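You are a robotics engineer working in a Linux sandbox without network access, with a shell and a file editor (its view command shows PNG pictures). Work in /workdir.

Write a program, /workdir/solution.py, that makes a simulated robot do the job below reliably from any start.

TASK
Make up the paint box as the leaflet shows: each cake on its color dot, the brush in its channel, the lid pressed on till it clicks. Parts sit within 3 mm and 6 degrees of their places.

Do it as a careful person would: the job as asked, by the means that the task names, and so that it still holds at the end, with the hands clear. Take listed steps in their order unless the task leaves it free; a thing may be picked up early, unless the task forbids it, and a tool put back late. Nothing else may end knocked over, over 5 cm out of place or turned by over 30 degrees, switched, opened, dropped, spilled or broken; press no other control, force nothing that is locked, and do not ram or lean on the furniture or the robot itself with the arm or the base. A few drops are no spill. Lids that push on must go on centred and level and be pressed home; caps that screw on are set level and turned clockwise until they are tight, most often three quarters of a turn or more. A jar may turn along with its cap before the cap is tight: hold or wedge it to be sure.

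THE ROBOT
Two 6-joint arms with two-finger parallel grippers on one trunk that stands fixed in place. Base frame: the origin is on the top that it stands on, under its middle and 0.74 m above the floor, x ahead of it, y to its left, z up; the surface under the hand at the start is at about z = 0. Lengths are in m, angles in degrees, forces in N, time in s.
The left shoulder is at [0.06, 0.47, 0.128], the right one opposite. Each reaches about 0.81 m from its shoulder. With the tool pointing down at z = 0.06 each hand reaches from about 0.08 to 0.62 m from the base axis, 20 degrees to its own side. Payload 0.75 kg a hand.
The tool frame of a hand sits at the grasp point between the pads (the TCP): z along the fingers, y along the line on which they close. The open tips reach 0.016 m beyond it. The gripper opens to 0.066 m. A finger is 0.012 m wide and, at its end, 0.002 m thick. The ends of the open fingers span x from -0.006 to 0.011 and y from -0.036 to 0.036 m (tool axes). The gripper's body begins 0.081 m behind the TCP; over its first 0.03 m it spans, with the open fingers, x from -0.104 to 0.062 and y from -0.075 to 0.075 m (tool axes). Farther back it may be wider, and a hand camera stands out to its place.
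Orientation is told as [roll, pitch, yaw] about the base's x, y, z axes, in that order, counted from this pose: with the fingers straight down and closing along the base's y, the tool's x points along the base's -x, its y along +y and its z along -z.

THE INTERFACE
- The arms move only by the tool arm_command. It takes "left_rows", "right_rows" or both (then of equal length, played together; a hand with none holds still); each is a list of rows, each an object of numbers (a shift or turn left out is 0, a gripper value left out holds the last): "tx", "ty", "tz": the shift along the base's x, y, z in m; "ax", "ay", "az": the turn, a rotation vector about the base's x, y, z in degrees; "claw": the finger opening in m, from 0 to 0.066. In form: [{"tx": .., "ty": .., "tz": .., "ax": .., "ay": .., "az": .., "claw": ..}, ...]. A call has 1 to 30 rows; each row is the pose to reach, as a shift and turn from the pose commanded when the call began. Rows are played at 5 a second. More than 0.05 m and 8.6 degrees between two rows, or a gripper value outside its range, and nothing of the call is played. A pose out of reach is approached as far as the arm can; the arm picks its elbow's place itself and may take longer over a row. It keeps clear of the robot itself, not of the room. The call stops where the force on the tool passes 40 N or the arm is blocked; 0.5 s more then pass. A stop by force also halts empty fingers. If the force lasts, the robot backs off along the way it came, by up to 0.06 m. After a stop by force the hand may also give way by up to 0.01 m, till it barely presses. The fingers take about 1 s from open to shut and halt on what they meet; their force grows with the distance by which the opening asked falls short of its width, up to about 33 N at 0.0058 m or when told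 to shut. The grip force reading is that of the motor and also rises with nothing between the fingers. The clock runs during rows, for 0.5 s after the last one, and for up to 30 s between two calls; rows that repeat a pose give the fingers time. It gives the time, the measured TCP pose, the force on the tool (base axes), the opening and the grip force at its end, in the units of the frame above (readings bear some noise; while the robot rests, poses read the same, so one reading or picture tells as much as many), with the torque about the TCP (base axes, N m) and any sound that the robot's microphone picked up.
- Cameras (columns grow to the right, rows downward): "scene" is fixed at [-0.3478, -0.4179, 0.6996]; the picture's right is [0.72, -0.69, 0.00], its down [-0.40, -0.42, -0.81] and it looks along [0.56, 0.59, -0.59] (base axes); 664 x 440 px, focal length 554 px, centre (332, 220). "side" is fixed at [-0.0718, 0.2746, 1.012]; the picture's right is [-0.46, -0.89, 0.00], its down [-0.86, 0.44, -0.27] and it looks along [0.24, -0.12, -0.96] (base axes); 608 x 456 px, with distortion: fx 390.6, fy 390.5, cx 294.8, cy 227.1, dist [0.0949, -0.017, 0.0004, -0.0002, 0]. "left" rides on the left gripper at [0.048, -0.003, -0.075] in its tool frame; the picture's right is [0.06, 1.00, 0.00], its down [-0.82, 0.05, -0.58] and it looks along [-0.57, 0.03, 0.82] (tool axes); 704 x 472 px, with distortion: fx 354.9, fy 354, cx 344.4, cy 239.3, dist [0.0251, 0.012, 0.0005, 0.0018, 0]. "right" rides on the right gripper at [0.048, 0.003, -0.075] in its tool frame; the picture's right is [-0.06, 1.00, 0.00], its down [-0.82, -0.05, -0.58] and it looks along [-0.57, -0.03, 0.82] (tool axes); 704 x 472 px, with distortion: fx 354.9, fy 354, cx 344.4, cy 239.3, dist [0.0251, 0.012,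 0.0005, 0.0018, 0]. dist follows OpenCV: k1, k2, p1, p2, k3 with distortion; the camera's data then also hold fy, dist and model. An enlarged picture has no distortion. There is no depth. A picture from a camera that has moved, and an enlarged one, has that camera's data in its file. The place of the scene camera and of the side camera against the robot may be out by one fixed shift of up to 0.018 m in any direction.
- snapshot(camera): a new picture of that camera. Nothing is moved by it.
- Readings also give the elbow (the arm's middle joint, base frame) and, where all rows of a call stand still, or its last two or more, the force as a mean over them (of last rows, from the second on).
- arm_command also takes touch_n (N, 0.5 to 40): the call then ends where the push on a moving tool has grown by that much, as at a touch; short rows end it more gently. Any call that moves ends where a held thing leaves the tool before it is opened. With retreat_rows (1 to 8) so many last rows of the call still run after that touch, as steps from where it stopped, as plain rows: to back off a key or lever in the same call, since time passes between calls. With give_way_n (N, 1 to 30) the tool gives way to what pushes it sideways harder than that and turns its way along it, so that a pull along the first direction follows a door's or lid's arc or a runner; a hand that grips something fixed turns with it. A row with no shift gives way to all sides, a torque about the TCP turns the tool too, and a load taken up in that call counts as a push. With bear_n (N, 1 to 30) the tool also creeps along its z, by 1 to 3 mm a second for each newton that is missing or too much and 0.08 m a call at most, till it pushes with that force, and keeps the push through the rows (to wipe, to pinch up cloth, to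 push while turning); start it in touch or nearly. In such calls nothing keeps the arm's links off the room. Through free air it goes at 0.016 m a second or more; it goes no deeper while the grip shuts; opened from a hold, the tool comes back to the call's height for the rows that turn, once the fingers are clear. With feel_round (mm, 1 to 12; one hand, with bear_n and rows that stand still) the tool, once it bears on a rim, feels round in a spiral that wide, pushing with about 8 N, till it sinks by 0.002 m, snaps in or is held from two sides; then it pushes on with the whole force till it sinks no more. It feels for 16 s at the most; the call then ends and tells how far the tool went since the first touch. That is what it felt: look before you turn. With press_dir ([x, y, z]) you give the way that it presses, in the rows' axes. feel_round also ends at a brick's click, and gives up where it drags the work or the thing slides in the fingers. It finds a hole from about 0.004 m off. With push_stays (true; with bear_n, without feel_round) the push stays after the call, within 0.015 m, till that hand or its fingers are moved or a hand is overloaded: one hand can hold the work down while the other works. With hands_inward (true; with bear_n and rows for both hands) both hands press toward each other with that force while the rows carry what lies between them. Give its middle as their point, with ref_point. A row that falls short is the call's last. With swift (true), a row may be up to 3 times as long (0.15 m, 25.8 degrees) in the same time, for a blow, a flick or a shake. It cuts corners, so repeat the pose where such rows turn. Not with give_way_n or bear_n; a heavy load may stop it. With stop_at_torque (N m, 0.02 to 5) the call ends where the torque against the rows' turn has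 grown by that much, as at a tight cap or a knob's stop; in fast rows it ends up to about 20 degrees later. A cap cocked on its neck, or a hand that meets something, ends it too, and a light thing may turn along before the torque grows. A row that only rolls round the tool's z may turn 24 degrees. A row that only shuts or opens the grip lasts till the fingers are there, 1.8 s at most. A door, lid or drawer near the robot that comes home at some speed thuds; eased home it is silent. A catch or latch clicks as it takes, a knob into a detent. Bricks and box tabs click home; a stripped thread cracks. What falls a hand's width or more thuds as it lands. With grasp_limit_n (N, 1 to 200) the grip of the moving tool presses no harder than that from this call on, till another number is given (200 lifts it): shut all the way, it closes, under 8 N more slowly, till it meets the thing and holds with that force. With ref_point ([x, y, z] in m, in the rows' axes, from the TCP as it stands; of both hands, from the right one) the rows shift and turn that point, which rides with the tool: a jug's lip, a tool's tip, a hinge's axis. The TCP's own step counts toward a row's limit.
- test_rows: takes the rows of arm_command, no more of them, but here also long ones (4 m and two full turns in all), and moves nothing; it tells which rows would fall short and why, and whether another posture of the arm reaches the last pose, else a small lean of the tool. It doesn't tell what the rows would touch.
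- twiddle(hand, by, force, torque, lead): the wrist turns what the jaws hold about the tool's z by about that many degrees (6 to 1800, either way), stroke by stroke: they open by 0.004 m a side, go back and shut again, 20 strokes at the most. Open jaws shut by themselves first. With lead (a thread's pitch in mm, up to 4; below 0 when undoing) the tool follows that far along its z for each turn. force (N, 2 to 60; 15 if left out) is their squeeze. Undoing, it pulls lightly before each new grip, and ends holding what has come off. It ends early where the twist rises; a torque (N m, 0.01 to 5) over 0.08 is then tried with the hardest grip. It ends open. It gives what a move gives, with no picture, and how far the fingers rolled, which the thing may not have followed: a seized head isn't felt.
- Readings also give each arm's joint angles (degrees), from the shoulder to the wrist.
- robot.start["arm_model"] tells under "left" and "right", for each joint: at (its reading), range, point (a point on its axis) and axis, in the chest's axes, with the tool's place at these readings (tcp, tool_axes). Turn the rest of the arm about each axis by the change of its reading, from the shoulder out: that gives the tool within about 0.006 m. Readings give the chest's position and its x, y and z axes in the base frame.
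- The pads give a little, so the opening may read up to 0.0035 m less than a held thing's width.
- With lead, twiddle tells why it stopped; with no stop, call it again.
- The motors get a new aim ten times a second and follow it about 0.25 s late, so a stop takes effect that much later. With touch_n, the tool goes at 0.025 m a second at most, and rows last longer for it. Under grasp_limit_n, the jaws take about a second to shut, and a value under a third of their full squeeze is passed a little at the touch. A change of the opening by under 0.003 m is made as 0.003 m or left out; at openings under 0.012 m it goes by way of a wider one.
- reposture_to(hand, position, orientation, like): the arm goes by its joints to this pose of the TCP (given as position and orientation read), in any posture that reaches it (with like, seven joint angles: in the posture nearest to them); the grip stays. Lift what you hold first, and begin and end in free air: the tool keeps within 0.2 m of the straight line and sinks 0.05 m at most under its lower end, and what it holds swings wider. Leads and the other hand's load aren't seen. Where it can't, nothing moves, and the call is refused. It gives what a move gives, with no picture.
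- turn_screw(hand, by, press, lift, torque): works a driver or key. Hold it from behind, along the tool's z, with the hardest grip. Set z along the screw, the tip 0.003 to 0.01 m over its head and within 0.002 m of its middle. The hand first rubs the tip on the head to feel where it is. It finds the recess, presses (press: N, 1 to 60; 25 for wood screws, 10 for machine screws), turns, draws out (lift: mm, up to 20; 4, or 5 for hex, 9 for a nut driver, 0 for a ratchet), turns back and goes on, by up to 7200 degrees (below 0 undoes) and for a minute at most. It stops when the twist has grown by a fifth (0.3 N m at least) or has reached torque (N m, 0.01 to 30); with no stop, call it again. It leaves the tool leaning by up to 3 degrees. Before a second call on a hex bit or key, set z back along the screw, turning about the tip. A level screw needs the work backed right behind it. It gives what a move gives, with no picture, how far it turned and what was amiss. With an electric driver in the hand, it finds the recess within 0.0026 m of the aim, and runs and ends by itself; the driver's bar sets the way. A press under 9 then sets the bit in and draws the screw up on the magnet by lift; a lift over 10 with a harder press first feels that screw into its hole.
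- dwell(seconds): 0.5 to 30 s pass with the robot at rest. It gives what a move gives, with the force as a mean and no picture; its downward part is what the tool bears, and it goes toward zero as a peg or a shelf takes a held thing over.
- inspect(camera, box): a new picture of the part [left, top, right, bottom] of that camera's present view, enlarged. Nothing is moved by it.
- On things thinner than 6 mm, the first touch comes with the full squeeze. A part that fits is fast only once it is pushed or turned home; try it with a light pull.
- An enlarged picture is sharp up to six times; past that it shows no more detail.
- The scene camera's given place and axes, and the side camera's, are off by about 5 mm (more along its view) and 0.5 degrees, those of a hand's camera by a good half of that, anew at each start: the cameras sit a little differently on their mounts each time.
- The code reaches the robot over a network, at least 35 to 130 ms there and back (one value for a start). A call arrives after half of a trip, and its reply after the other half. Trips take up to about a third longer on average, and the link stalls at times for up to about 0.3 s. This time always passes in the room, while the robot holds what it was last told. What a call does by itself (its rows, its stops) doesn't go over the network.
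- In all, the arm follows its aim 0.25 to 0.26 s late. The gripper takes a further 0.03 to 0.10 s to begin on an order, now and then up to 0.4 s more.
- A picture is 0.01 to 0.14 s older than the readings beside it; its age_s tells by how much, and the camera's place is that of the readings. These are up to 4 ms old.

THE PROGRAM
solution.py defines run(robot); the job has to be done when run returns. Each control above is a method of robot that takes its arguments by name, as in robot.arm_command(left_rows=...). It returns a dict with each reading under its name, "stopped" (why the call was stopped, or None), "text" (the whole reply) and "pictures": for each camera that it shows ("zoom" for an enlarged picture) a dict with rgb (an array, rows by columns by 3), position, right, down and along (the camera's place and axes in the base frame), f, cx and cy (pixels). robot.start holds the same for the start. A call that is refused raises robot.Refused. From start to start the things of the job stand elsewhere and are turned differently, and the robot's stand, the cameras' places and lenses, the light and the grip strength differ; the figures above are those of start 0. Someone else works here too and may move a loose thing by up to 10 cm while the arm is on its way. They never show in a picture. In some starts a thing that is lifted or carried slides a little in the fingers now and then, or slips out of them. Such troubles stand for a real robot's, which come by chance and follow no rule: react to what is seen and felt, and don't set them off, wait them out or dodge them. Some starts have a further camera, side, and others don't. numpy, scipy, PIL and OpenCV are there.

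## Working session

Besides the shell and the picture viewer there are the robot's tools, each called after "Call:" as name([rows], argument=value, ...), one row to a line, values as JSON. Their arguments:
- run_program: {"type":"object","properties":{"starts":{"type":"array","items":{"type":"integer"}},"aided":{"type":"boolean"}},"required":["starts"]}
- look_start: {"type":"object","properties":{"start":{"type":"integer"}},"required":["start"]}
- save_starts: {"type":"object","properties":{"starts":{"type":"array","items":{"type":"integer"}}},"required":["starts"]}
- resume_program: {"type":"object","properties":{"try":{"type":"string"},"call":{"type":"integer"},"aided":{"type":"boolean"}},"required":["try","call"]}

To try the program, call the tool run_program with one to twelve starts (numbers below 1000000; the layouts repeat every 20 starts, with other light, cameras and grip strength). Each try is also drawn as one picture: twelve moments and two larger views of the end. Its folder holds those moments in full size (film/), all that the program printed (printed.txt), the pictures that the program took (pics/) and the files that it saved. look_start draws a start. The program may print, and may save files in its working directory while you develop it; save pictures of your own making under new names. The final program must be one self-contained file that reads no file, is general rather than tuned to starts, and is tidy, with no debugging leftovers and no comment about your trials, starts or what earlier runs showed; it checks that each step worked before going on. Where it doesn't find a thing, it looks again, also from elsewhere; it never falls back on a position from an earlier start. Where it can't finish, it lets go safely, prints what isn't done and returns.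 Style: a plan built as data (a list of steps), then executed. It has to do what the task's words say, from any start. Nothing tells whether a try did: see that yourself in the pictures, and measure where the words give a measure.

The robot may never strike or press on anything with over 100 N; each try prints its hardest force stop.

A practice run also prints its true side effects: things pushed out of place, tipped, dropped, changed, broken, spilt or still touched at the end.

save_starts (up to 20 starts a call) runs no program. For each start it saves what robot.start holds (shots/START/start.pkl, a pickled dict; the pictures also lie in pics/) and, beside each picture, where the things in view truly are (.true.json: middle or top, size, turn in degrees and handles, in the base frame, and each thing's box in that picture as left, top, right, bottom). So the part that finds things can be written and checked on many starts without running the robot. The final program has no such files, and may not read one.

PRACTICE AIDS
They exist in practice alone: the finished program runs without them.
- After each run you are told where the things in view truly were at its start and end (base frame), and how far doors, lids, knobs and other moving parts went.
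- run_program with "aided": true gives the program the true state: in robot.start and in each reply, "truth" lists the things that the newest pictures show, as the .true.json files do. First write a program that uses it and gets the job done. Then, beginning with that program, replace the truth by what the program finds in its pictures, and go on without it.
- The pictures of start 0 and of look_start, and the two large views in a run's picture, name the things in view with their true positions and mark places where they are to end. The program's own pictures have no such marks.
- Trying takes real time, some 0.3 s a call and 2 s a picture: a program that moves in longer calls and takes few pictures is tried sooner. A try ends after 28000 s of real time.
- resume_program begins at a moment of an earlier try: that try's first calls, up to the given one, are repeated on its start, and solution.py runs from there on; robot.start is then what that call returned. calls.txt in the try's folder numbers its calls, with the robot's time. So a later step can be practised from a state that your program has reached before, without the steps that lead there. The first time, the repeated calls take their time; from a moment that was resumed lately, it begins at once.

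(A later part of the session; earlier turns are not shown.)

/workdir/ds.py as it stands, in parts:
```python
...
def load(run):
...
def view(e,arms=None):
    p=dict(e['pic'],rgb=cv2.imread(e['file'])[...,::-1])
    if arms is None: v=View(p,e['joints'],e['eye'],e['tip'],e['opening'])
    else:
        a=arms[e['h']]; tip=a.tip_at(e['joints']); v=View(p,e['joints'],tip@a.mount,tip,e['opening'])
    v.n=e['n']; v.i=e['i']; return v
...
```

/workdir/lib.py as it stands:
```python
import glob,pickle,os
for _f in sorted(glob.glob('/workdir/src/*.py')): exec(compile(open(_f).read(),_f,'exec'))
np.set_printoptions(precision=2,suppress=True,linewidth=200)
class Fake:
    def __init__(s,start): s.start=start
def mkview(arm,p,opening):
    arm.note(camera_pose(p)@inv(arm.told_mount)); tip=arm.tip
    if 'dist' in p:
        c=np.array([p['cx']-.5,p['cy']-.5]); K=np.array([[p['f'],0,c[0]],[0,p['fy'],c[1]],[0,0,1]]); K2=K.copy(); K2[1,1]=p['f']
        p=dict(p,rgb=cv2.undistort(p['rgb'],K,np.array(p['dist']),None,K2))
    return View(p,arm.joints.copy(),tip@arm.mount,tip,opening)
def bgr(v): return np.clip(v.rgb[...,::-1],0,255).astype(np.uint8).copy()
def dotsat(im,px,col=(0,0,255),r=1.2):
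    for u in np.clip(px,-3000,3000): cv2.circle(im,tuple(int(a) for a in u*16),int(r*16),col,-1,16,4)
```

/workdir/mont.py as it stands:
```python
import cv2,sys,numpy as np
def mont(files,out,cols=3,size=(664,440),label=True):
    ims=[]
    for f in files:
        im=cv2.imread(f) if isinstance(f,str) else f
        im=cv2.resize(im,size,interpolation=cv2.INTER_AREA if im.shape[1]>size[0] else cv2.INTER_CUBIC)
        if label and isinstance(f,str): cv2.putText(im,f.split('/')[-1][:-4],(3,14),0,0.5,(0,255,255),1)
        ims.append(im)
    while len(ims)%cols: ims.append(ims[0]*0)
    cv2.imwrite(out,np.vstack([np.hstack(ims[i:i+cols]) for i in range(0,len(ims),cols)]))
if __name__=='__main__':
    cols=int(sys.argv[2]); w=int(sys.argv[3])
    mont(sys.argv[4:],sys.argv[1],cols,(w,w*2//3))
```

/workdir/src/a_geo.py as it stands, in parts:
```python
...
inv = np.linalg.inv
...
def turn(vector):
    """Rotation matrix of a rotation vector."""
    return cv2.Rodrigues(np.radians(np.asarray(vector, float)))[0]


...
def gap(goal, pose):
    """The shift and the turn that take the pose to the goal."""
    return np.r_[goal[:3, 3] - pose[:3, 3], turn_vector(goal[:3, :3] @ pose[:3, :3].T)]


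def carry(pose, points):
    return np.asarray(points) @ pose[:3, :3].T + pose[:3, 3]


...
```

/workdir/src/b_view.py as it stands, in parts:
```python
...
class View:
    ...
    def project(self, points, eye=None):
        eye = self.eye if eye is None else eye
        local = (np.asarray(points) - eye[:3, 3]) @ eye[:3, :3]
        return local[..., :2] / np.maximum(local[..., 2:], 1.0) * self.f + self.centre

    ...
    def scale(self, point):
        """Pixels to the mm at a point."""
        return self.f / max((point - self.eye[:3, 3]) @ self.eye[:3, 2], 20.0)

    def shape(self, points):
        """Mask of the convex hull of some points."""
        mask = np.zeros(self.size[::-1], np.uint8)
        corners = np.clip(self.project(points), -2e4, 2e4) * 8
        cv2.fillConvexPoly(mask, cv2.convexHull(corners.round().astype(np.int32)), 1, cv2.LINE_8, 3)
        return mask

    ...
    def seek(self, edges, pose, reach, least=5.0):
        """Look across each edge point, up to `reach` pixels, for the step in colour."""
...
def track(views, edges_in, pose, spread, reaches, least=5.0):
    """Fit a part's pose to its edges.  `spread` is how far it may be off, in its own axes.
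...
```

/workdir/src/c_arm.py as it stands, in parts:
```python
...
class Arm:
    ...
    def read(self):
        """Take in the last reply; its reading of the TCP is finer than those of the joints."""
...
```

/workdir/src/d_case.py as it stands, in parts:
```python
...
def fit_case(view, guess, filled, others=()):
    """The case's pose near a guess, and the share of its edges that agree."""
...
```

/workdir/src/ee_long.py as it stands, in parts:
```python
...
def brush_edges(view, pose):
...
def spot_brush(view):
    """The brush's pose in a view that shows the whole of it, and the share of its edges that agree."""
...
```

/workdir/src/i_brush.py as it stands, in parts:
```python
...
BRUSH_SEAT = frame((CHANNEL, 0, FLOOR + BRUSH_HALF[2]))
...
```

Call:
run_program(starts=[40,41,42,43,44,45,46,47,48,49], aided=true)

```text
start 40: the program ran to its end; ended at 1239 s after 1166 calls; force stops 1, the hardest at 40 N; side effects: none; picture: runs/021_start40/film.png
truly, at the start (base frame, m): paint cake middle [0.091, 0.337, 0.007], turned -145.0 degrees; paint cake middle [0.27, -0.166, 0.016], turned 0.0 degrees; paint cake middle [0.278, 0.285, 0.016], turned 56.0 degrees; paint cake middle [0.405, -0.245, 0.011], turned -31.0 degrees; paint cake middle [0.401, -0.189, 0.016], turned 3.0 degrees; paint cake middle [0.2, 0.255, 0.016], turned -142.0 degrees; paint cake middle [0.281, -0.243, 0.011], turned -53.0 degrees; paint cake middle [0.362, 0.26, 0.016], turned -86.0 degrees; paint cake middle [0.242, -0.116, 0.016], turned 61.0 degrees; paint cake middle [0.384, 0.383, 0.007], turned -98.0 degrees; paint cake middle [0.397, 0.306, 0.016], turned 51.0 degrees; paint brush middle [0.202, 0.07, 0.022], turned -90.0 degrees; paint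 case lid middle [0.363, 0.07, 0.018], turned -90.0 degrees; paint case middle [0.272, 0.07, 0.013], turned -90.0 degrees; paint kit board middle [0.297, 0.07, 0.011], turned -90.0 degrees; paint box leaflet middle [0.572, 0.179, 0.133], turned -99.0 degrees
truly, at the end (base frame, m): paint cake middle [0.281, 0.193, 0.019], turned 92.0 degrees; paint cake middle [0.282, 0.169, 0.019], turned -88.0 degrees; paint cake middle [0.282, 0.145, 0.019], turned -89.0 degrees; paint cake middle [0.283, 0.121, 0.019], turned 92.0 degrees; paint cake middle [0.284, 0.097, 0.019], turned 91.0 degrees; paint cake middle [0.285, 0.073, 0.019], turned 91.0 degrees; paint cake middle [0.285, 0.05, 0.019], turned -88.0 degrees; paint cake middle [0.286, 0.025, 0.019], turned -88.0 degrees; paint cake middle [0.287, 0.001, 0.019], turned -88.0 degrees; paint cake middle [0.287, -0.023, 0.019], turned -88.0 degrees; paint cake middle [0.288, -0.047, 0.019], turned -88.0 degrees; paint brush middle [0.26, 0.071, 0.017], turned -88.0 degrees; paint case lid middle [0.363, 0.07, 0.018], turned -90.0 degrees; day cup middle [0.28, -0.375, 0.015], turned -90.0 degrees; day cup middle [0.21, -0.397, 0.015], turned -90.0 degrees; day cup middle [0.21, -0.324, 0.015], turned -90.0 degrees
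Trying to put the white cake on its dot: the white cake wasn't at its place any more
Trying to put the white cake on its dot: the left hand was stopped: out of reach
Trying to put the black cake on its dot: the left hand can't reach [274. -47.  58.]
Trying to lay the brush in its channel: the brush doesn't lie in its channel
Trying to lay the brush in its channel: the fingers closed to 0 mm on the brush
Trying to lay the brush in its channel: the fingers closed to 20 mm on the brush
Trying to lay the brush in its channel: the left hand met something: stopped in row 4 (left hand): the force on the tool passed its limit at 40 N (the readings are from after the stop); the commanded pose is now the measured one
Trying to lay the brush in its channel: the fingers closed to 0 mm on the brush
Trying to lay the brush in its channel: the brush wasn't at its place any more
Not done: lay the brush in its channel; have every cake on its dot; press the lid on till it clicks

start 41: the program ran to its end; ended at 859 s after 777 calls; force stops 0; side effects: none; picture: runs/021_start41/film.png
truly, at the start (base frame, m): paint cake middle [0.197, 0.262, 0.016], turned -52.0 degrees; paint cake middle [0.335, -0.226, 0.016], turned 145.0 degrees; paint cake middle [0.273, 0.189, 0.016], turned 162.0 degrees; paint cake middle [0.36, -0.345, 0.011], turned 148.0 degrees; paint cake middle [0.256, -0.239, 0.016], turned -27.0 degrees; paint cake middle [0.215, 0.153, 0.016], turned 132.0 degrees; paint cake middle [0.17, -0.18, 0.007], turned 143.0 degrees; paint cake middle [0.353, 0.15, 0.016], turned -44.0 degrees; paint cake middle [0.288, -0.297, 0.016], turned 177.0 degrees; paint cake middle [0.308, 0.267, 0.016], turned 107.0 degrees; paint cake middle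 [0.406, 0.218, 0.016], turned -132.0 degrees; paint brush middle [0.202, -0.03, 0.022], turned -90.0 degrees; paint case lid middle [0.363, -0.03, 0.018], turned -90.0 degrees; paint case middle [0.272, -0.03, 0.013], turned -90.0 degrees; paint kit board middle [0.297, -0.03, 0.011], turned -90.0 degrees; paint box leaflet middle [0.571, -0.104, 0.133], turned -101.0 degrees
truly, at the end (base frame, m): paint cake middle [0.275, 0.094, 0.019], turned -89.0 degrees; paint cake middle [0.276, 0.07, 0.019], turned 91.0 degrees; paint cake middle [0.276, 0.046, 0.019], turned 91.0 degrees; paint cake middle [0.277, 0.022, 0.019], turned -89.0 degrees; paint cake middle [0.277, -0.002, 0.019], turned 91.0 degrees; paint cake middle [0.278, -0.026, 0.019], turned 91.0 degrees; paint cake middle [0.279, -0.051, 0.019], turned -89.0 degrees; paint cake middle [0.279, -0.074, 0.019], turned 91.0 degrees; paint cake middle [0.28, -0.098, 0.019], turned -89.0 degrees; paint cake middle [0.28, -0.122, 0.019], turned -89.0 degrees; paint cake middle [0.281, -0.146, 0.019], turned 91.0 degrees; paint brush middle [0.254, -0.027, 0.017], turned -89.0 degrees; paint case lid middle [0.271, -0.027, 0.021], turned -89.0 degrees; day cup middle [0.21, -0.424, 0.015], turned -90.0 degrees; day cup middle [0.28, -0.403, 0.015], turned -90.0 degrees; timer battery middle [0.36, -0.417, 0.029], turned -90.0 degrees
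Trying to put the red cake on its dot: the red cake isn't seen between the fingers
Trying to put the purple cake on its dot: the purple cake wasn't at its place any more
Done: the cakes and the brush are in, and the lid has clicked shut.

start 42: the program ran to its end; ended at 924 s after 799 calls; force stops 0; side effects: none; picture: runs/021_start42/film.png
truly, at the start (base frame, m): paint cake middle [0.268, 0.348, 0.007], turned 148.0 degrees; paint cake middle [0.216, -0.242, 0.016], turned 11.0 degrees; paint cake middle [0.316, 0.187, 0.016], turned -174.0 degrees; paint cake middle [0.274, -0.31, 0.016], turned -149.0 degrees; paint cake middle [0.388, -0.3, 0.016], turned 145.0 degrees; paint cake middle [0.201, 0.178, 0.016], turned -48.0 degrees; paint cake middle [0.172, -0.295, 0.01], turned 21.0 degrees; paint cake middle [0.417, 0.258, 0.012], turned -92.0 degrees; paint cake middle [0.343, -0.282, 0.016], turned 155.0 degrees; paint cake middle [0.355, 0.155, 0.016], turned 175.0 degrees; paint cake middle [0.347, 0.287, 0.007], turned 120.0 degrees; paint brush middle [0.202, -0.03, 0.022], turned -90.0 degrees; paint case lid middle [0.363, -0.03, 0.018], turned -90.0 degrees; paint case middle [0.272, -0.03, 0.013], turned -90.0 degrees; paint kit board middle [0.297, -0.03, 0.011], turned -90.0 degrees; paint box leaflet middle [0.567, -0.111, 0.133], turned -103.0 degrees
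truly, at the end (base frame, m): paint cake middle [0.274, 0.085, 0.019], turned 91.0 degrees; paint cake middle [0.275, 0.061, 0.019], turned -89.0 degrees; paint cake middle [0.275, 0.037, 0.019], turned 91.0 degrees; paint cake middle [0.276, 0.012, 0.019], turned -89.0 degrees; paint cake middle [0.277, -0.012, 0.019], turned 91.0 degrees; paint cake middle [0.277, -0.036, 0.019], turned 91.0 degrees; paint cake middle [0.277, -0.059, 0.019], turned 91.0 degrees; paint cake middle [0.278, -0.083, 0.019], turned -89.0 degrees; paint cake middle [0.278, -0.107, 0.019], turned -89.0 degrees; paint cake middle [0.279, -0.132, 0.019], turned -89.0 degrees; paint cake middle [0.28, -0.156, 0.019], turned -88.0 degrees; paint brush middle [0.254, -0.037, 0.017], turned -89.0 degrees; paint case lid middle [0.27, -0.036, 0.021], turned -89.0 degrees; day cup middle [0.21, -0.424, 0.015], turned -90.0 degrees; day cup middle [0.28, -0.403, 0.015], turned -90.0 degrees; timer battery middle [0.36, -0.417, 0.029], turned -90.0 degrees
Done: the cakes and the brush are in, and the lid has clicked shut.

start 43: the program ran to its end; ended at 899 s after 764 calls; force stops 0; side effects: none; picture: runs/021_start43/film.png
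truly, at the start (base frame, m): paint cake middle [0.194, 0.274, 0.014], turned -177.0 degrees; paint cake middle [0.227, -0.233, 0.016], turned 126.0 degrees; paint cake middle [0.299, 0.22, 0.016], turned -177.0 degrees; paint cake middle [0.425, -0.265, 0.007], turned -12.0 degrees; paint cake middle [0.328, -0.269, 0.016], turned 43.0 degrees; paint cake middle [0.191, 0.18, 0.016], turned -114.0 degrees; paint cake middle [0.281, -0.316, 0.016], turned 103.0 degrees; paint cake middle [0.42, 0.222, 0.007], turned -3.0 degrees; paint cake middle [0.353, -0.224, 0.016], turned 74.0 degrees; paint cake middle [0.199, 0.122, 0.016], turned -159.0 degrees; paint cake middle [0.244, 0.152, 0.016], turned 102.0 degrees; paint brush middle [0.202, -0.03, 0.022], turned -90.0 degrees; paint case lid middle [0.363, -0.03, 0.018], turned -90.0 degrees; paint case middle [0.272, -0.03, 0.013], turned -90.0 degrees; paint kit board middle [0.297, -0.03, 0.011], turned -90.0 degrees; paint box leaflet middle [0.558, 0.01, 0.133], turned -94.0 degrees
truly, at the end (base frame, m): paint cake middle [0.279, 0.088, 0.019], turned 89.0 degrees; paint cake middle [0.279, 0.064, 0.019], turned 89.0 degrees; paint cake middle [0.279, 0.04, 0.019], turned 89.0 degrees; paint cake middle [0.278, 0.015, 0.019], turned -91.0 degrees; paint cake middle [0.278, -0.009, 0.019], turned 89.0 degrees; paint cake middle [0.278, -0.032, 0.019], turned 90.0 degrees; paint cake middle [0.278, -0.056, 0.019], turned -91.0 degrees; paint cake middle [0.277, -0.081, 0.019], turned -91.0 degrees; paint cake middle [0.277, -0.105, 0.019], turned 89.0 degrees; paint cake middle [0.277, -0.129, 0.019], turned -91.0 degrees; paint cake middle [0.277, -0.153, 0.019], turned 89.0 degrees; paint brush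 middle [0.254, -0.033, 0.017], turned -91.0 degrees; paint case lid middle [0.271, -0.032, 0.021], turned -91.0 degrees; day cup middle [0.21, -0.424, 0.015], turned -90.0 degrees; day cup middle [0.28, -0.403, 0.015], turned -90.0 degrees; timer battery middle [0.36, -0.417, 0.029], turned -90.0 degrees
Trying to put the white cake on its dot: the white cake isn't seen between the fingers
Done: the cakes and the brush are in, and the lid has clicked shut.

start 44: the program ran to its end; ended at 846 s after 759 calls; force stops 0; side effects: none; picture: runs/021_start44/film.png
truly, at the start (base frame, m): paint cake middle [0.247, 0.368, 0.016], turned -146.0 degrees; paint cake middle [0.392, -0.173, 0.016], turned 1.0 degrees; paint cake middle [0.306, 0.387, 0.007], turned 67.0 degrees; paint cake middle [0.239, -0.245, 0.007], turned 84.0 degrees; paint cake middle [0.182, -0.081, 0.013], turned 90.0 degrees; paint cake middle [0.298, 0.237, 0.016], turned 180.0 degrees; paint cake middle [0.176, -0.209, 0.012], turned -149.0 degrees; paint cake middle [0.353, 0.269, 0.016], turned -120.0 degrees; paint cake middle [0.294, -0.162, 0.016], turned -44.0 degrees; paint cake middle [0.193, 0.217, 0.016], turned 46.0 degrees; paint cake middle [0.288, 0.283, 0.016], turned -71.0 degrees; paint brush middle [0.202, 0.07, 0.022], turned -90.0 degrees; paint case lid middle [0.363, 0.07, 0.018], turned -90.0 degrees; paint case middle [0.272, 0.07, 0.013], turned -90.0 degrees; paint kit board middle [0.297, 0.07, 0.011], turned -90.0 degrees; paint box leaflet middle [0.524, 0.135, 0.133], turned -90.0 degrees
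truly, at the end (base frame, m): paint cake middle [0.275, 0.204, 0.019], turned 91.0 degrees; paint cake middle [0.276, 0.18, 0.019], turned 91.0 degrees; paint cake middle [0.276, 0.155, 0.019], turned -89.0 degrees; paint cake middle [0.277, 0.132, 0.019], turned -89.0 degrees; paint cake middle [0.277, 0.108, 0.019], turned 91.0 degrees; paint cake middle [0.277, 0.083, 0.019], turned 91.0 degrees; paint cake middle [0.278, 0.06, 0.019], turned 91.0 degrees; paint cake middle [0.278, 0.035, 0.019], turned 91.0 degrees; paint cake middle [0.279, 0.012, 0.019], turned 91.0 degrees; paint cake middle [0.279, -0.012, 0.019], turned -89.0 degrees; paint cake middle [0.28, -0.036, 0.019], turned -89.0 degrees; paint brush middle [0.253, 0.082, 0.017], turned -89.0 degrees; paint case lid middle [0.271, 0.084, 0.021], turned -89.0 degrees; day cup middle [0.21, -0.324, 0.015], turned -90.0 degrees; day cup middle [0.21, -0.397, 0.015], turned -90.0 degrees; day cup middle [0.28, -0.375, 0.015], turned -90.0 degrees
Done: the cakes and the brush are in, and the lid has clicked shut.

start 45: the program ran to its end; ended at 933 s after 821 calls; force stops 0; side effects: none; picture: runs/021_start45/film.png
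truly, at the start (base frame, m): paint cake middle [0.25, 0.247, 0.016], turned -138.0 degrees; paint cake middle [0.194, -0.158, 0.016], turned -122.0 degrees; paint cake middle [0.416, 0.27, 0.012], turned -46.0 degrees; paint cake middle [0.33, -0.22, 0.016], turned -150.0 degrees; paint cake middle [0.295, -0.274, 0.016], turned 24.0 degrees; paint cake middle [0.363, 0.189, 0.016], turned 97.0 degrees; paint cake middle [0.23, -0.335, 0.014], turned 19.0 degrees; paint cake middle [0.347, 0.285, 0.01], turned -110.0 degrees; paint cake middle [0.397, -0.336, 0.013], turned -28.0 degrees; paint cake middle [0.244, 0.173, 0.016], turned 163.0 degrees; paint cake middle [0.173, 0.187, 0.011], turned 98.0 degrees; paint brush middle [0.202, -0.03, 0.022], turned -90.0 degrees; paint case lid middle [0.363, -0.03, 0.018], turned -90.0 degrees; timer battery middle [0.36, -0.417, 0.029], turned -90.0 degrees; timer battery middle [0.36, -0.463, 0.029], turned -90.0 degrees; battery block middle [0.36, -0.44, 0.009], turned -90.0 degrees
truly, at the end (base frame, m): paint cake middle [0.275, 0.088, 0.019], turned 91.0 degrees; paint cake middle [0.275, 0.065, 0.019], turned 91.0 degrees; paint cake middle [0.275, 0.041, 0.019], turned 91.0 degrees; paint cake middle [0.276, 0.016, 0.019], turned -89.0 degrees; paint cake middle [0.276, -0.008, 0.019], turned 91.0 degrees; paint cake middle [0.276, -0.031, 0.019], turned 91.0 degrees; paint cake middle [0.277, -0.055, 0.019], turned 91.0 degrees; paint cake middle [0.277, -0.08, 0.019], turned -89.0 degrees; paint cake middle [0.278, -0.104, 0.019], turned -89.0 degrees; paint cake middle [0.278, -0.128, 0.019], turned -89.0 degrees; paint cake middle [0.279, -0.152, 0.019], turned -89.0 degrees; paint brush middle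 [0.252, -0.034, 0.017], turned -89.0 degrees; paint case lid middle [0.27, -0.032, 0.021], turned -89.0 degrees; day cup middle [0.21, -0.424, 0.015], turned -90.0 degrees; day cup middle [0.28, -0.403, 0.015], turned -90.0 degrees; day cup middle [0.28, -0.475, 0.015], turned -90.0 degrees
Done: the cakes and the brush are in, and the lid has clicked shut.

start 46: the program ran to its end; ended at 978 s after 897 calls; force stops 0; side effects: none; picture: runs/021_start46/film.png
truly, at the start (base frame, m): paint cake middle [0.188, 0.23, 0.016], turned 169.0 degrees; paint cake middle [0.418, -0.282, 0.012], turned 124.0 degrees; paint cake middle [0.359, 0.183, 0.016], turned -100.0 degrees; paint cake middle [0.353, -0.346, 0.011], turned 127.0 degrees; paint cake middle [0.257, -0.257, 0.016], turned 7.0 degrees; paint cake middle [0.191, 0.16, 0.016], turned 92.0 degrees; paint cake middle [0.265, -0.338, 0.012], turned 126.0 degrees; paint cake middle [0.406, 0.211, 0.016], turned -176.0 degrees; paint cake middle [0.182, -0.301, 0.014], turned 31.0 degrees; paint cake middle [0.294, 0.263, 0.016], turned -151.0 degrees; paint cake middle [0.373, 0.274, 0.014], turned 140.0 degrees; paint brush middle [0.202, -0.03, 0.022], turned -90.0 degrees; paint case lid middle [0.364, -0.011, 0.018], turned -96.0 degrees; paint kit board middle [0.297, -0.03, 0.011], turned -90.0 degrees; paint case middle [0.272, -0.03, 0.013], turned -90.0 degrees; paint box leaflet middle [0.565, 0.085, 0.133], turned -84.0 degrees
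truly, at the end (base frame, m): paint cake middle [0.292, 0.081, 0.019], turned 89.0 degrees; paint cake middle [0.291, 0.057, 0.019], turned -91.0 degrees; paint cake middle [0.291, 0.033, 0.019], turned 89.0 degrees; paint cake middle [0.291, 0.009, 0.019], turned -91.0 degrees; paint cake middle [0.29, -0.015, 0.019], turned 89.0 degrees; paint cake middle [0.314, -0.037, 0.021], turned 89.0 degrees; paint cake middle [0.289, -0.062, 0.019], turned 89.0 degrees; paint cake middle [0.289, -0.087, 0.019], turned 89.0 degrees; paint cake middle [0.289, -0.111, 0.019], turned 89.0 degrees; paint cake middle [0.288, -0.134, 0.019], turned -91.0 degrees; paint cake middle [0.288, -0.159, 0.019], turned 89.0 degrees; paint brush middle [0.264, -0.039, 0.017], turned -91.0 degrees; paint case lid middle [0.364, -0.011, 0.018], turned -96.0 degrees; day cup middle [0.28, -0.403, 0.015], turned -90.0 degrees; day cup middle [0.21, -0.424, 0.015], turned -90.0 degrees; timer battery middle [0.36, -0.417, 0.029], turned -90.0 degrees
Trying to lay the brush in its channel: the brush doesn't lie in its channel
Trying to lay the brush in its channel: the fingers closed to 0 mm on the brush
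Trying to lay the brush in its channel: the fingers closed to 0 mm on the brush
Trying to lay the brush in its channel: the fingers closed to 0 mm on the brush
Trying to lay the brush in its channel: the fingers closed to 0 mm on the brush
Trying to lay the brush in its channel: the brush isn't seen between the fingers
Not done: lay the brush in its channel; have every cake on its dot; press the lid on till it clicks

start 47: the program ran to its end; ended at 940 s after 799 calls; force stops 0; side effects: none; picture: runs/021_start47/film.png
truly, at the start (base frame, m): paint cake middle [0.198, 0.314, 0.016], turned 153.0 degrees; paint cake middle [0.362, -0.17, 0.016], turned -89.0 degrees; paint cake middle [0.381, 0.252, 0.016], turned 59.0 degrees; paint cake middle [0.214, -0.138, 0.016], turned 16.0 degrees; paint cake middle [0.246, -0.236, 0.016], turned -119.0 degrees; paint cake middle [0.292, 0.27, 0.016], turned -87.0 degrees; paint cake middle [0.276, -0.289, 0.012], turned -18.0 degrees; paint cake middle [0.286, 0.337, 0.01], turned 179.0 degrees; paint cake middle [0.188, -0.294, 0.011], turned 118.0 degrees; paint cake middle [0.3, 0.208, 0.016], turned 121.0 degrees; paint cake middle [0.211, 0.172, 0.016], turned 74.0 degrees; paint brush middle [0.202, 0.02, 0.022], turned -90.0 degrees; paint case lid middle [0.363, 0.02, 0.018], turned -90.0 degrees; paint case middle [0.272, 0.02, 0.013], turned -90.0 degrees; paint kit board middle [0.297, 0.02, 0.011], turned -90.0 degrees; paint box leaflet middle [0.547, 0.022, 0.133], turned -96.0 degrees
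truly, at the end (base frame, m): paint cake middle [0.273, 0.147, 0.019], turned 92.0 degrees; paint cake middle [0.273, 0.123, 0.019], turned -88.0 degrees; paint cake middle [0.274, 0.099, 0.019], turned 92.0 degrees; paint cake middle [0.275, 0.075, 0.019], turned -89.0 degrees; paint cake middle [0.276, 0.051, 0.019], turned 92.0 degrees; paint cake middle [0.277, 0.027, 0.019], turned -89.0 degrees; paint cake middle [0.278, 0.003, 0.019], turned 92.0 degrees; paint cake middle [0.278, -0.021, 0.019], turned -88.0 degrees; paint cake middle [0.279, -0.045, 0.019], turned 92.0 degrees; paint cake middle [0.28, -0.069, 0.019], turned -87.0 degrees; paint cake middle [0.281, -0.093, 0.019], turned 92.0 degrees; paint brush middle [0.253, 0.025, 0.017], turned -88.0 degrees; paint case lid middle [0.27, 0.027, 0.021], turned -88.0 degrees; day cup middle [0.21, -0.374, 0.015], turned -90.0 degrees; day cup middle [0.28, -0.353, 0.015], turned -90.0 degrees; day cup middle [0.28, -0.425, 0.015], turned -90.0 degrees
Trying to put the blue cake on its dot: the blue cake isn't seen between the fingers
Done: the cakes and the brush are in, and the lid has clicked shut.

start 48: the program ran to its end; ended at 1145 s after 1044 calls; force stops 0; side effects: none; picture: runs/021_start48/film.png
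truly, at the start (base frame, m): paint cake middle [0.129, 0.288, 0.007], turned 150.0 degrees; paint cake middle [0.179, -0.165, 0.013], turned -135.0 degrees; paint cake middle [0.173, 0.092, 0.01], turned -21.0 degrees; paint cake middle [0.25, -0.304, 0.016], turned 86.0 degrees; paint cake middle [0.185, -0.347, 0.01], turned 109.0 degrees; paint cake middle [0.287, 0.248, 0.016], turned 74.0 degrees; paint cake middle [0.385, -0.32, 0.016], turned -113.0 degrees; paint cake middle [0.218, 0.162, 0.016], turned -121.0 degrees; paint cake middle [0.276, -0.258, 0.016], turned -26.0 degrees; paint cake middle [0.398, 0.266, 0.016], turned 166.0 degrees; paint cake middle [0.402, 0.202, 0.016], turned -96.0 degrees; paint brush middle [0.202, -0.03, 0.022], turned -90.0 degrees; paint case lid middle [0.363, -0.03, 0.018], turned -90.0 degrees; paint case middle [0.272, -0.03, 0.013], turned -90.0 degrees; paint kit board middle [0.297, -0.03, 0.011], turned -90.0 degrees; paint box leaflet middle [0.59, -0.007, 0.133], turned -91.0 degrees
truly, at the end (base frame, m): paint cake middle [0.279, 0.087, 0.019], turned 90.0 degrees; paint cake middle [0.279, 0.063, 0.019], turned 90.0 degrees; paint cake middle [0.278, 0.039, 0.019], turned -90.0 degrees; paint cake middle [0.278, 0.015, 0.019], turned 90.0 degrees; paint cake middle [0.279, -0.009, 0.019], turned -90.0 degrees; paint cake middle [0.278, -0.033, 0.019], turned -90.0 degrees; paint cake middle [0.279, -0.057, 0.019], turned 90.0 degrees; paint cake middle [0.278, -0.081, 0.019], turned -90.0 degrees; paint cake middle [0.278, -0.105, 0.019], turned 90.0 degrees; paint cake middle [0.278, -0.129, 0.019], turned 90.0 degrees; paint cake middle [0.278, -0.153, 0.019], turned 90.0 degrees; paint brush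 middle [0.253, -0.035, 0.017], turned -90.0 degrees; paint case lid middle [0.271, -0.033, 0.021], turned -90.0 degrees; day cup middle [0.21, -0.424, 0.015], turned -90.0 degrees; day cup middle [0.28, -0.403, 0.015], turned -90.0 degrees; day cup middle [0.28, -0.475, 0.015], turned -90.0 degrees
Trying to put the brown cake on its dot: the brown cake wasn't found
Done: the cakes and the brush are in, and the lid has clicked shut.

start 49: the program ran to its end; ended at 1005 s after 929 calls; force stops 0; side effects: none; picture: runs/021_start49/film.png
truly, at the start (base frame, m): paint cake middle [0.192, 0.345, 0.007], turned -141.0 degrees; paint cake middle [0.176, -0.332, 0.01], turned -170.0 degrees; paint cake middle [0.272, 0.187, 0.016], turned -89.0 degrees; paint cake middle [0.227, -0.276, 0.016], turned -147.0 degrees; paint cake middle [0.219, -0.182, 0.016], turned -180.0 degrees; paint cake middle [0.309, 0.229, 0.016], turned -60.0 degrees; paint cake middle [0.173, -0.048, 0.007], turned -179.0 degrees; paint cake middle [0.356, 0.174, 0.016], turned -96.0 degrees; paint cake middle [0.305, -0.296, 0.016], turned 162.0 degrees; paint cake middle [0.195, 0.106, 0.016], turned 22.0 degrees; paint cake middle [0.414, 0.207, 0.013], turned 146.0 degrees; paint brush middle [0.202, -0.03, 0.022], turned -90.0 degrees; paint case lid middle [0.363, -0.03, 0.018], turned -90.0 degrees; paint case middle [0.272, -0.03, 0.013], turned -90.0 degrees; paint kit board middle [0.297, -0.03, 0.011], turned -90.0 degrees; paint box leaflet middle [0.553, -0.119, 0.133], turned -98.0 degrees
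truly, at the end (base frame, m): paint cake middle [0.278, 0.084, 0.019], turned -92.0 degrees; paint cake middle [0.277, 0.06, 0.019], turned 88.0 degrees; paint cake middle [0.277, 0.036, 0.019], turned -92.0 degrees; paint cake middle [0.276, 0.011, 0.019], turned -92.0 degrees; paint cake middle [0.275, -0.012, 0.019], turned -92.0 degrees; paint cake middle [0.274, -0.036, 0.019], turned -92.0 degrees; paint cake middle [0.299, -0.056, 0.021], turned -87.0 degrees; paint cake middle [0.272, -0.084, 0.019], turned -92.0 degrees; paint cake middle [0.272, -0.108, 0.019], turned -92.0 degrees; paint cake middle [0.271, -0.132, 0.019], turned 88.0 degrees; paint cake middle [0.27, -0.156, 0.019], turned 88.0 degrees; paint brush middle [0.249, -0.036, 0.017], turned -92.0 degrees; paint case lid middle [0.363, -0.03, 0.018], turned -90.0 degrees; day cup middle [0.21, -0.424, 0.015], turned -90.0 degrees; day cup middle [0.28, -0.403, 0.015], turned -90.0 degrees; timer battery middle [0.36, -0.417, 0.029], turned -90.0 degrees
Trying to put the black cake on its dot: the left hand can't reach [421. 207.  30.]
Trying to put the black cake on its dot: the left hand can't reach [414. 216.  54.]
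Trying to lay the brush in its channel: the brush doesn't lie in its channel
Trying to lay the brush in its channel: the fingers closed to 0 mm on the brush
Trying to lay the brush in its channel: the fingers closed to 0 mm on the brush
Trying to lay the brush in its channel: the brush isn't seen between the fingers
Trying to lay the brush in its channel: the brush isn't seen between the fingers
Trying to lay the brush in its channel: the brush isn't seen between the fingers
Not done: lay the brush in its channel; have every cake on its dot; press the lid on till it clicks
```

```bash
cd /workdir; for s in 40 41 42 43 44 45 46 47 48 49; do echo "== $s"; awk '/STEP lay the brush/{f=1} f&&/  over|BRUSH/{print} /BRUSH/{if(f)exit}' runs/021_start$s/log.txt | cut -c1-120; done; for s in 41 42 43 44 45 47 48; do echo "== $s"; awk '/STEP press the lid/{f=1} f&&/hover|near|dipped|slid|LID|press|heard/{print}' runs/021_start$s/log.txt | cut -c10-120; done
```

```text
== 40
 920|141   over [-0.26 0.45 -0.89 0.53 -0.01 -0.09]
 927|143 BRUSH [-1.60 0.94 2.63 0.29 0.00 0.03] 0.93
== 41
 714|126   over [0.13 -0.64 -0.09 -0.53 -0.26 0.13]
 721|128 BRUSH [0.88 1.55 0.81 0.05 0.00 0.05] 0.95
== 42
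 740|131   over [-0.20 -0.11 -0.25 -1.55 -0.03 0.13]
 747|133 BRUSH [0.76 0.17 1.55 0.39 0.00 0.09] 0.91
== 43
 702|127   over [-0.45 0.03 0.70 0.14 0.17 -0.18]
 709|129 BRUSH [-1.08 -0.32 1.37 0.60 0.00 -0.36] 0.67
== 44
 700|118   over [-0.41 0.09 0.03 1.50 0.48 -0.07]
 707|120 BRUSH [-1.33 -0.27 0.94 -0.96 -0.00 -0.60] 0.60
== 45
 763|130   over [0.35 0.62 0.43 -0.09 -0.00 -0.08]
 770|132 BRUSH [-1.33 -0.76 1.74 0.40 0.00 -0.07] 0.60
== 46
 728|126   over [-0.16 0.56 0.40 -0.41 0.07 0.07]
 735|128 BRUSH [-1.79 -0.94 3.86 -0.46 0.00 -0.07] 0.87
== 47
 730|133   over [-0.01 0.39 -0.19 0.63 0.20 -0.15]
 737|135 BRUSH [0.94 -0.34 0.34 -0.65 0.00 -0.04] 0.94
== 48
 980|167   over [0.04 0.76 -0.83 -0.23 -0.13 -0.21]
 987|169 BRUSH [-0.76 -0.96 1.71 0.64 0.00 0.44] 0.63
== 49
 769|125   over [-0.31 -0.26 0.38 0.09 0.07 -0.35]
 776|127 BRUSH [0.28 -0.13 1.53 0.34 0.00 0.73] 0.53
== 41
STEP press the lid on till it clicks
  hover [2.09 3.17 13.09] [1.87 -4.55 -0.11]
  near [2.54 2.00 5.99] [1.65 -4.17 -0.03]
  dipped [2.40 2.82 -1.72] [0.83 -3.91 -0.02] [1.50 2.40 0.40]
  dipped [2.62 3.57 -2.50] [0.73 -3.92 -0.02] [-0.30 -1.80 0.30]
  slid [0.64 0.71] [0.40 2.40 3.10]
  slid [0.26 0.51] [0.20 1.70 1.40]
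  slid [0.10 0.32] [0.30 0.60 2.70]
  slid [-0.16 -0.03] [0.10 1.00 0.70]
LID [0.30 -0.33 2.28 0.09 -0.87 0.05] 0.87
  press 0 [0.65 0.53 -1.80 0.21 0.28 0.15]
  pressed 10 [-0.06 -0.74 -1.45 -0.41 0.54 0.18] [0.60 1.60 11.60]
   [arm_command] heard: snap
  pressed 18 [-0.07 -1.56 -0.31 -0.92 0.81 0.21] [-0.20 -2.80 19.30]
LID [-0.06 -0.14 1.13 0.07 -0.93 0.00] 0.87
== 42
STEP press the lid on till it clicks
  hover [2.54 3.66 13.49] [2.38 -4.34 -0.35]
  near [1.75 2.08 2.72] [1.89 -4.07 0.43]
  dipped [1.45 3.28 -3.23] [1.19 -3.96 0.28] [-1.40 -1.20 -1.30]
  slid [-0.22 0.36] [1.00 1.80 1.30]
  slid [-0.10 -0.62] [0.80 2.80 2.10]
LID [0.53 -0.28 2.11 0.01 -0.21 -0.13] 0.85
  press 0 [0.16 -0.26 -3.78 -0.32 0.23 0.06]
  pressed 10 [-2.01 -5.45 -1.18 -1.74 0.77 -0.11] [-0.90 -1.60 12.10]
   [arm_command] heard: snap
  pressed 18 [-2.21 -6.26 -0.26 -2.05 0.95 -0.23] [-1.90 -3.00 19.40]
LID [0.25 -0.19 1.06 0.12 -0.23 -0.15] 0.88
== 43
STEP press the lid on till it clicks
  hover [1.02 1.84 16.08] [2.14 -4.73 -0.22]
  near [2.57 1.79 4.18] [1.46 -3.77 0.16]
  dipped [1.34 2.98 -2.72] [0.76 -3.94 0.30] [-1.30 -1.40 -0.40]
  slid [-0.02 0.01] [-0.70 0.40 2.60]
  slid [-0.17 -0.24] [0.70 2.10 2.20]
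LID [0.56 -0.22 2.15 -0.02 0.02 -0.13] 0.87
  press 0 [0.56 1.35 -1.91 0.35 -0.12 -0.03]
  pressed 10 [0.15 -0.34 -1.62 -0.24 0.19 -0.05] [0.70 -0.40 10.40]
  pressed 18 [-0.27 -1.03 -0.86 -0.84 0.49 -0.07] [-2.00 -5.40 18.40]
   [arm_command] heard: snap
  pressed 24 [-0.87 -2.65 -0.56 -1.54 0.79 -0.28] [-2.10 -7.20 22.80]
LID [0.41 -0.15 0.93 0.01 -0.01 -0.14] 0.87
== 44
STEP press the lid on till it clicks
  hover [2.40 2.00 11.51] [-2.01 -4.41 -0.33]
  near [2.55 1.71 4.71] [-1.69 -4.34 -0.11]
  dipped [1.39 1.75 -3.55] [-1.06 -4.56 0.19] [0.10 -1.10 0.70]
  slid [-0.37 -0.66] [-1.80 1.20 0.70]
LID [0.12 0.00 2.27 0.03 -0.95 0.17] 0.87
  press 0 [-0.16 -0.92 -3.98 0.21 0.14 -0.05]
   [arm_command] heard: snap
  pressed 10 [-1.39 2.99 -0.76 1.61 0.66 0.17] [-0.40 1.10 9.50]
LID [0.04 -0.12 1.21 0.02 -0.92 0.17] 0.85
== 45
STEP press the lid on till it clicks
  hover [2.56 3.03 14.98] [2.20 -4.43 0.06]
  near [2.48 1.49 3.35] [1.59 -4.22 -0.12]
  dipped [3.05 1.45 -3.50] [1.19 -3.91 -0.21] [0.30 0.80 0.10]
  slid [1.18 -0.69] [0.00 -0.30 0.90]
  slid [-0.45 -0.86] [-0.50 0.00 -0.40]
LID [0.22 0.12 2.14 0.05 -0.90 -0.01] 0.81
  press 0 [0.28 0.34 -2.76 -0.04 0.59 -0.10]
  pressed 10 [-0.37 -0.91 -1.50 -0.54 0.79 -0.09] [0.80 2.20 13.00]
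   [arm_command] heard: snap
  pressed 18 [-0.97 -1.78 -0.63 -1.14 1.09 -0.17] [-1.30 -3.00 18.80]
LID [0.31 -0.05 0.82 -0.01 -0.65 -0.10] 0.83
== 47
STEP press the lid on till it clicks
  hover [2.01 2.40 14.10] [-2.48 -4.56 0.17]
  near [2.28 2.02 3.90] [-1.60 -4.32 -0.09]
  dipped [0.78 1.21 -3.71] [-1.40 -4.30 -0.24] [-0.30 -0.90 -0.60]
  slid [0.05 -0.39] [-1.40 1.10 1.90]
  slid [-0.52 -0.73] [0.00 -0.70 2.80]
LID [-0.07 -0.07 2.31 -0.03 -0.72 -0.13] 0.88
  press 0 [0.68 -0.70 -2.25 -0.10 -0.23 -0.39]
   [arm_command] heard: snap
  pressed 10 [0.21 0.43 -0.22 0.59 -0.01 -0.33] [1.10 0.00 9.40]
LID [0.13 0.04 1.00 0.06 -0.50 -0.12] 0.86
== 48
STEP press the lid on till it clicks
  hover [2.50 1.30 14.64] [2.24 -4.83 0.02]
  near [2.54 2.87 4.23] [1.45 -4.30 0.18]
  dipped [2.74 2.19 -3.33] [1.06 -4.08 -0.08] [-0.50 0.10 -1.00]
  slid [0.32 -0.03] [0.30 -0.50 0.40]
  slid [0.22 -0.03] [0.20 1.50 0.50]
  slid [0.24 -0.10] [-0.90 0.60 -0.80]
  slid [0.14 -0.10] [-0.70 -0.50 0.40]
  slid [-0.13 -0.06] [0.00 -0.20 -0.10]
LID [0.24 0.09 2.05 -0.04 -0.57 -0.02] 0.87
  press 0 [-0.67 1.77 -2.64 0.52 0.50 -0.06]
  pressed 10 [-1.36 -0.55 -0.21 -0.49 0.89 -0.10] [-0.20 -3.00 11.90]
   [arm_command] heard: snap
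  pressed 18 [-1.87 -1.11 0.70 -0.99 1.09 -0.32] [-2.50 -5.50 20.20]
LID [0.38 -0.13 0.80 -0.04 -0.39 -0.12] 0.85
```

```bash
cd /workdir && cat > t.py <<'E'
exec(open('ds.py').read())
def say(*a): pass
ims=[]
for s,i in ((46,127),(49,126),(40,142)):
    d,arms=load('runs/021_start%d'%s); L=d['log']; row=[]
    for k in (i,i+1):
        e=L[k]; v=view(e); st=e['state']; case,sh=fit_case(v,st['case'],st['filled'])
        pose=case@BRUSH_SEAT; E=brush_edges(v,pose); px=v.project(carry(pose,E.points))
        im=bgr(v); h=v.seek(E,pose,max(2*v.scale(pose[:3,3]),2),5)
        c=v.project(pose[:3,3]); 
        lo=np.clip(px.min(0)-25,0,None).astype(int); hi=np.minimum(px.max(0)+25,v.size).astype(int)
        z=min(700/(hi[0]-lo[0]),420/(hi[1]-lo[1]))
        im=cv2.resize(im[lo[1]:hi[1],lo[0]:hi[0]],None,fx=z,fy=z,interpolation=cv2.INTER_CUBIC)
        dotsat(im,(px-lo+.5)*z-.5,(255,255,0),1); dotsat(im,(h.pixels-lo+.5)*z-.5,(0,255,0),1)
        c=np.zeros((420,700,3),np.uint8); c[:im.shape[0],:im.shape[1]]=im[:420,:700]; row.append(c)
        print(s,k,sh,gap(case,st['case']),[(t['name'][6:],np.round(np.array(t['centre'])*1000,1)) for t in e['truth'] if t['name'] in('paint case','paint brush')])
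    ims.append(np.hstack(row))
cv2.imwrite('v/a.png',np.vstack(ims))
E
python3 t.py
```

```text
46 127 0.9482758620689655 [ 1.36  0.3  -0.01  0.    0.    0.24] [('brush', array([251., -38.,  17.])), ('case', array([269., -36.,  13.]))]
46 128 1.0 [-0.19 -0.28 -0.01  0.    0.    0.09] [('brush', array([251., -38.,  17.])), ('case', array([269., -36.,  13.]))]
49 126 0.9795918367346939 [-0.17  0.02 -0.09  0.    0.   -0.05] [('brush', array([251., -30.,  17.])), ('case', array([268., -29.,  13.]))]
49 127 1.0 [ 0.02 -0.25  0.03  0.    0.   -0.1 ] [('brush', array([251., -30.,  17.])), ('case', array([268., -29.,  13.]))]
40 142 0.9342105263157895 [ 0.7   0.31 -0.12  0.    0.   -0.2 ] [('brush', array([252.,  77.,  17.])), ('case', array([270.,  78.,  13.]))]
40 143 1.0 [-0.8   0.73  0.03  0.    0.    0.2 ] [('brush', array([252.,  77.,  17.])), ('case', array([270.,  78.,  13.]))]
```

View /workdir/v/a.png

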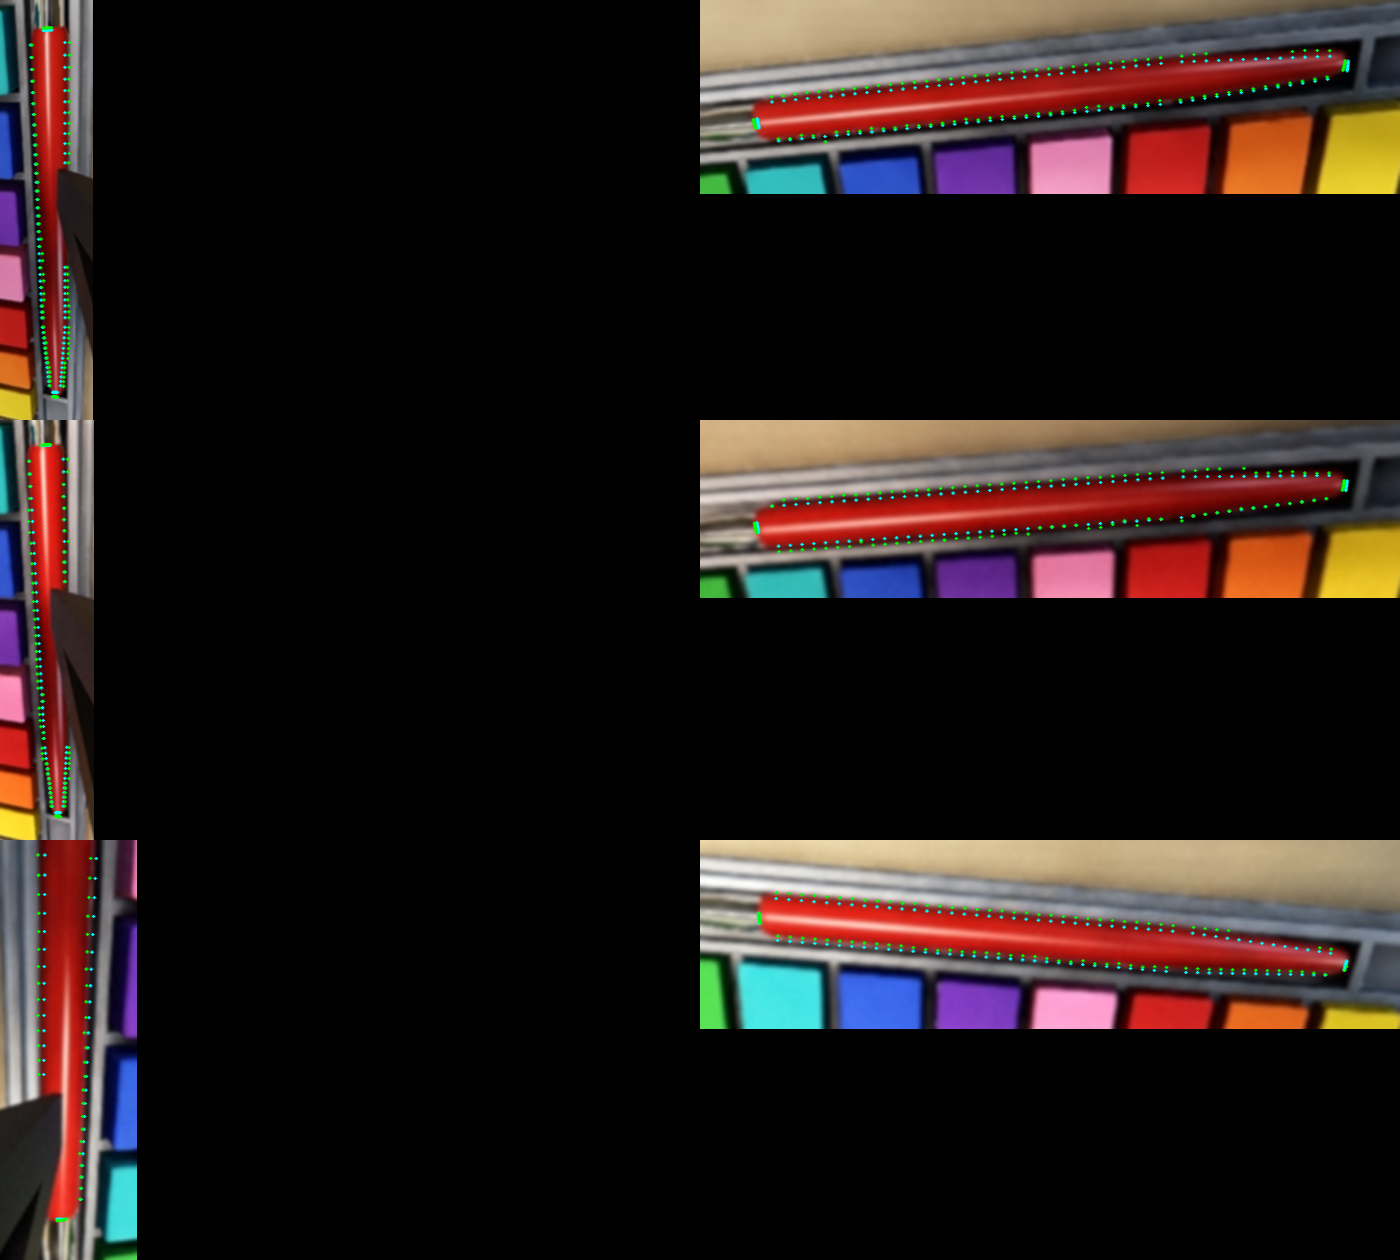

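```bash
cd /workdir && cat > t.py <<'E'
exec(open('ds.py').read())
def say(*a): pass
import re
for s in range(40,50):
    d,arms=load('runs/021_start%d'%s); L=d['log']
    if s==40: print([t for t in d['start']['truth'] if 'brush' in t['name']])
    e=next(e for e in L if 'brush' in e['state']['parts']); st=e['state']
    a=(inv(st['case'])@st['parts']['brush'])[:3,3]
    i=int([l for l in open('runs/021_start%d/log.txt'%s) if 'BRUSH' in l][0].split('|')[1].split()[0])
    out=[]
    for k in (i,):
        e=L[k]; v=view(e); st=e['state']; case,sh=fit_case(v,st['case'],st['filled']); v.eye=inv(case)@v.eye
        def E(v,p):
            x=brush_edges(v,p); x.ratios=False; return x
        for edges in (brush_edges,E):
            p,sh=track([v],edges,BRUSH_SEAT,[2,3,.01,.01,.01,1],(4,2,1),5); out.append((gap(p,BRUSH_SEAT)[[0,1,5]],round(sh,2)))
        p,sh=spot_brush(view(e)); out.append((gap(inv(case)@p,BRUSH_SEAT)[[0,1,2,5]],round(sh,2)))
    T={t['name']:t for t in e['truth']}; c=T['paint case']; b=T['paint brush']
    print(s,a,*[f'{g} {h}' for g,h in out],turn(-Z*(c['yaw']+90))@(np.array(b['centre'])-c['centre'])*1000)
E
python3 t.py
```

```text
[{'name': 'paint brush', 'centre': [0.202, 0.07, 0.022], 'size': [0.182, 0.009, 0.009], 'yaw': -90.0, 'tilt': 0, 'foot_top_z': [0.017, 0.026]}]
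40 [-68.53  -0.19  11.72] [-1.08  0.24 -0.12] 0.87 [-0.79  0.26  0.07] 1.0 [-1.68  0.92  3.34 -0.09] 0.93 [-18.01  -0.69   4.  ]
41 [-69.67   0.23  11.6 ] [1.07 1.25 0.02] 0.95 [0.99 1.13 0.  ] 1.0 [0.68 1.78 1.83 0.03] 0.97 [-16.     0.28   4.  ]
42 [-69.1    0.12  12.01] [ 1.19 -0.3   0.06] 0.98 [ 1.09 -0.27  0.06] 1.0 [ 1.18 -0.27  0.08  0.03] 0.99 [-17.01  -0.7    4.  ]
43 [-69.05   0.01  12.45] [-0.66 -0.46 -0.57] 0.61 [-0.21 -0.47  0.04] 0.95 [-0.74 -0.47  0.39 -0.65] 0.62 [-17.98  -1.31   4.  ]
44 [-69.36   0.68  12.13] [-0.94 -0.64 -0.46] 0.62 [-0.03 -0.65  0.45] 1.0 [-1.   -0.56 -0.31 -0.48] 0.65 [-17.03  -1.7    4.  ]
45 [-69.14   0.68  11.53] [-0.85 -1.05 -0.36] 0.69 [-0.19 -1.09  0.36] 0.94 [-0.8  -1.06 -0.32 -0.33] 0.7 [-18.03  -1.69   4.  ]
46 [-68.63   0.46  12.53] [-0.97 -0.84 -0.15] 0.84 [-0.64 -0.82  0.17] 1.0 [-1.08 -0.82  0.53 -0.21] 0.81 [-18.06  -1.37   4.  ]
47 [-69.55   1.3   12.35] [ 0.98 -0.58 -0.01] 0.98 [ 0.89 -0.56  0.1 ] 1.0 [ 0.99 -0.54  0.01 -0.03] 0.98 [-16.06  -1.44   4.  ]
48 [-69.24   0.76  12.4 ] [-0.92 -1.14 -0.29] 0.69 [-0.39 -1.11  0.31] 0.93 [  -0.79   35.59   -0.55 -179.65] 0.72 [-18.  -1.   4.]
49 [-68.99   0.91  11.56] [-0.96 -0.58 -0.53] 0.58 [-0.04 -0.59  0.28] 0.99 [-0.95 -0.5  -0.23 -0.64] 0.56 [-17.  -1.   4.]
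```

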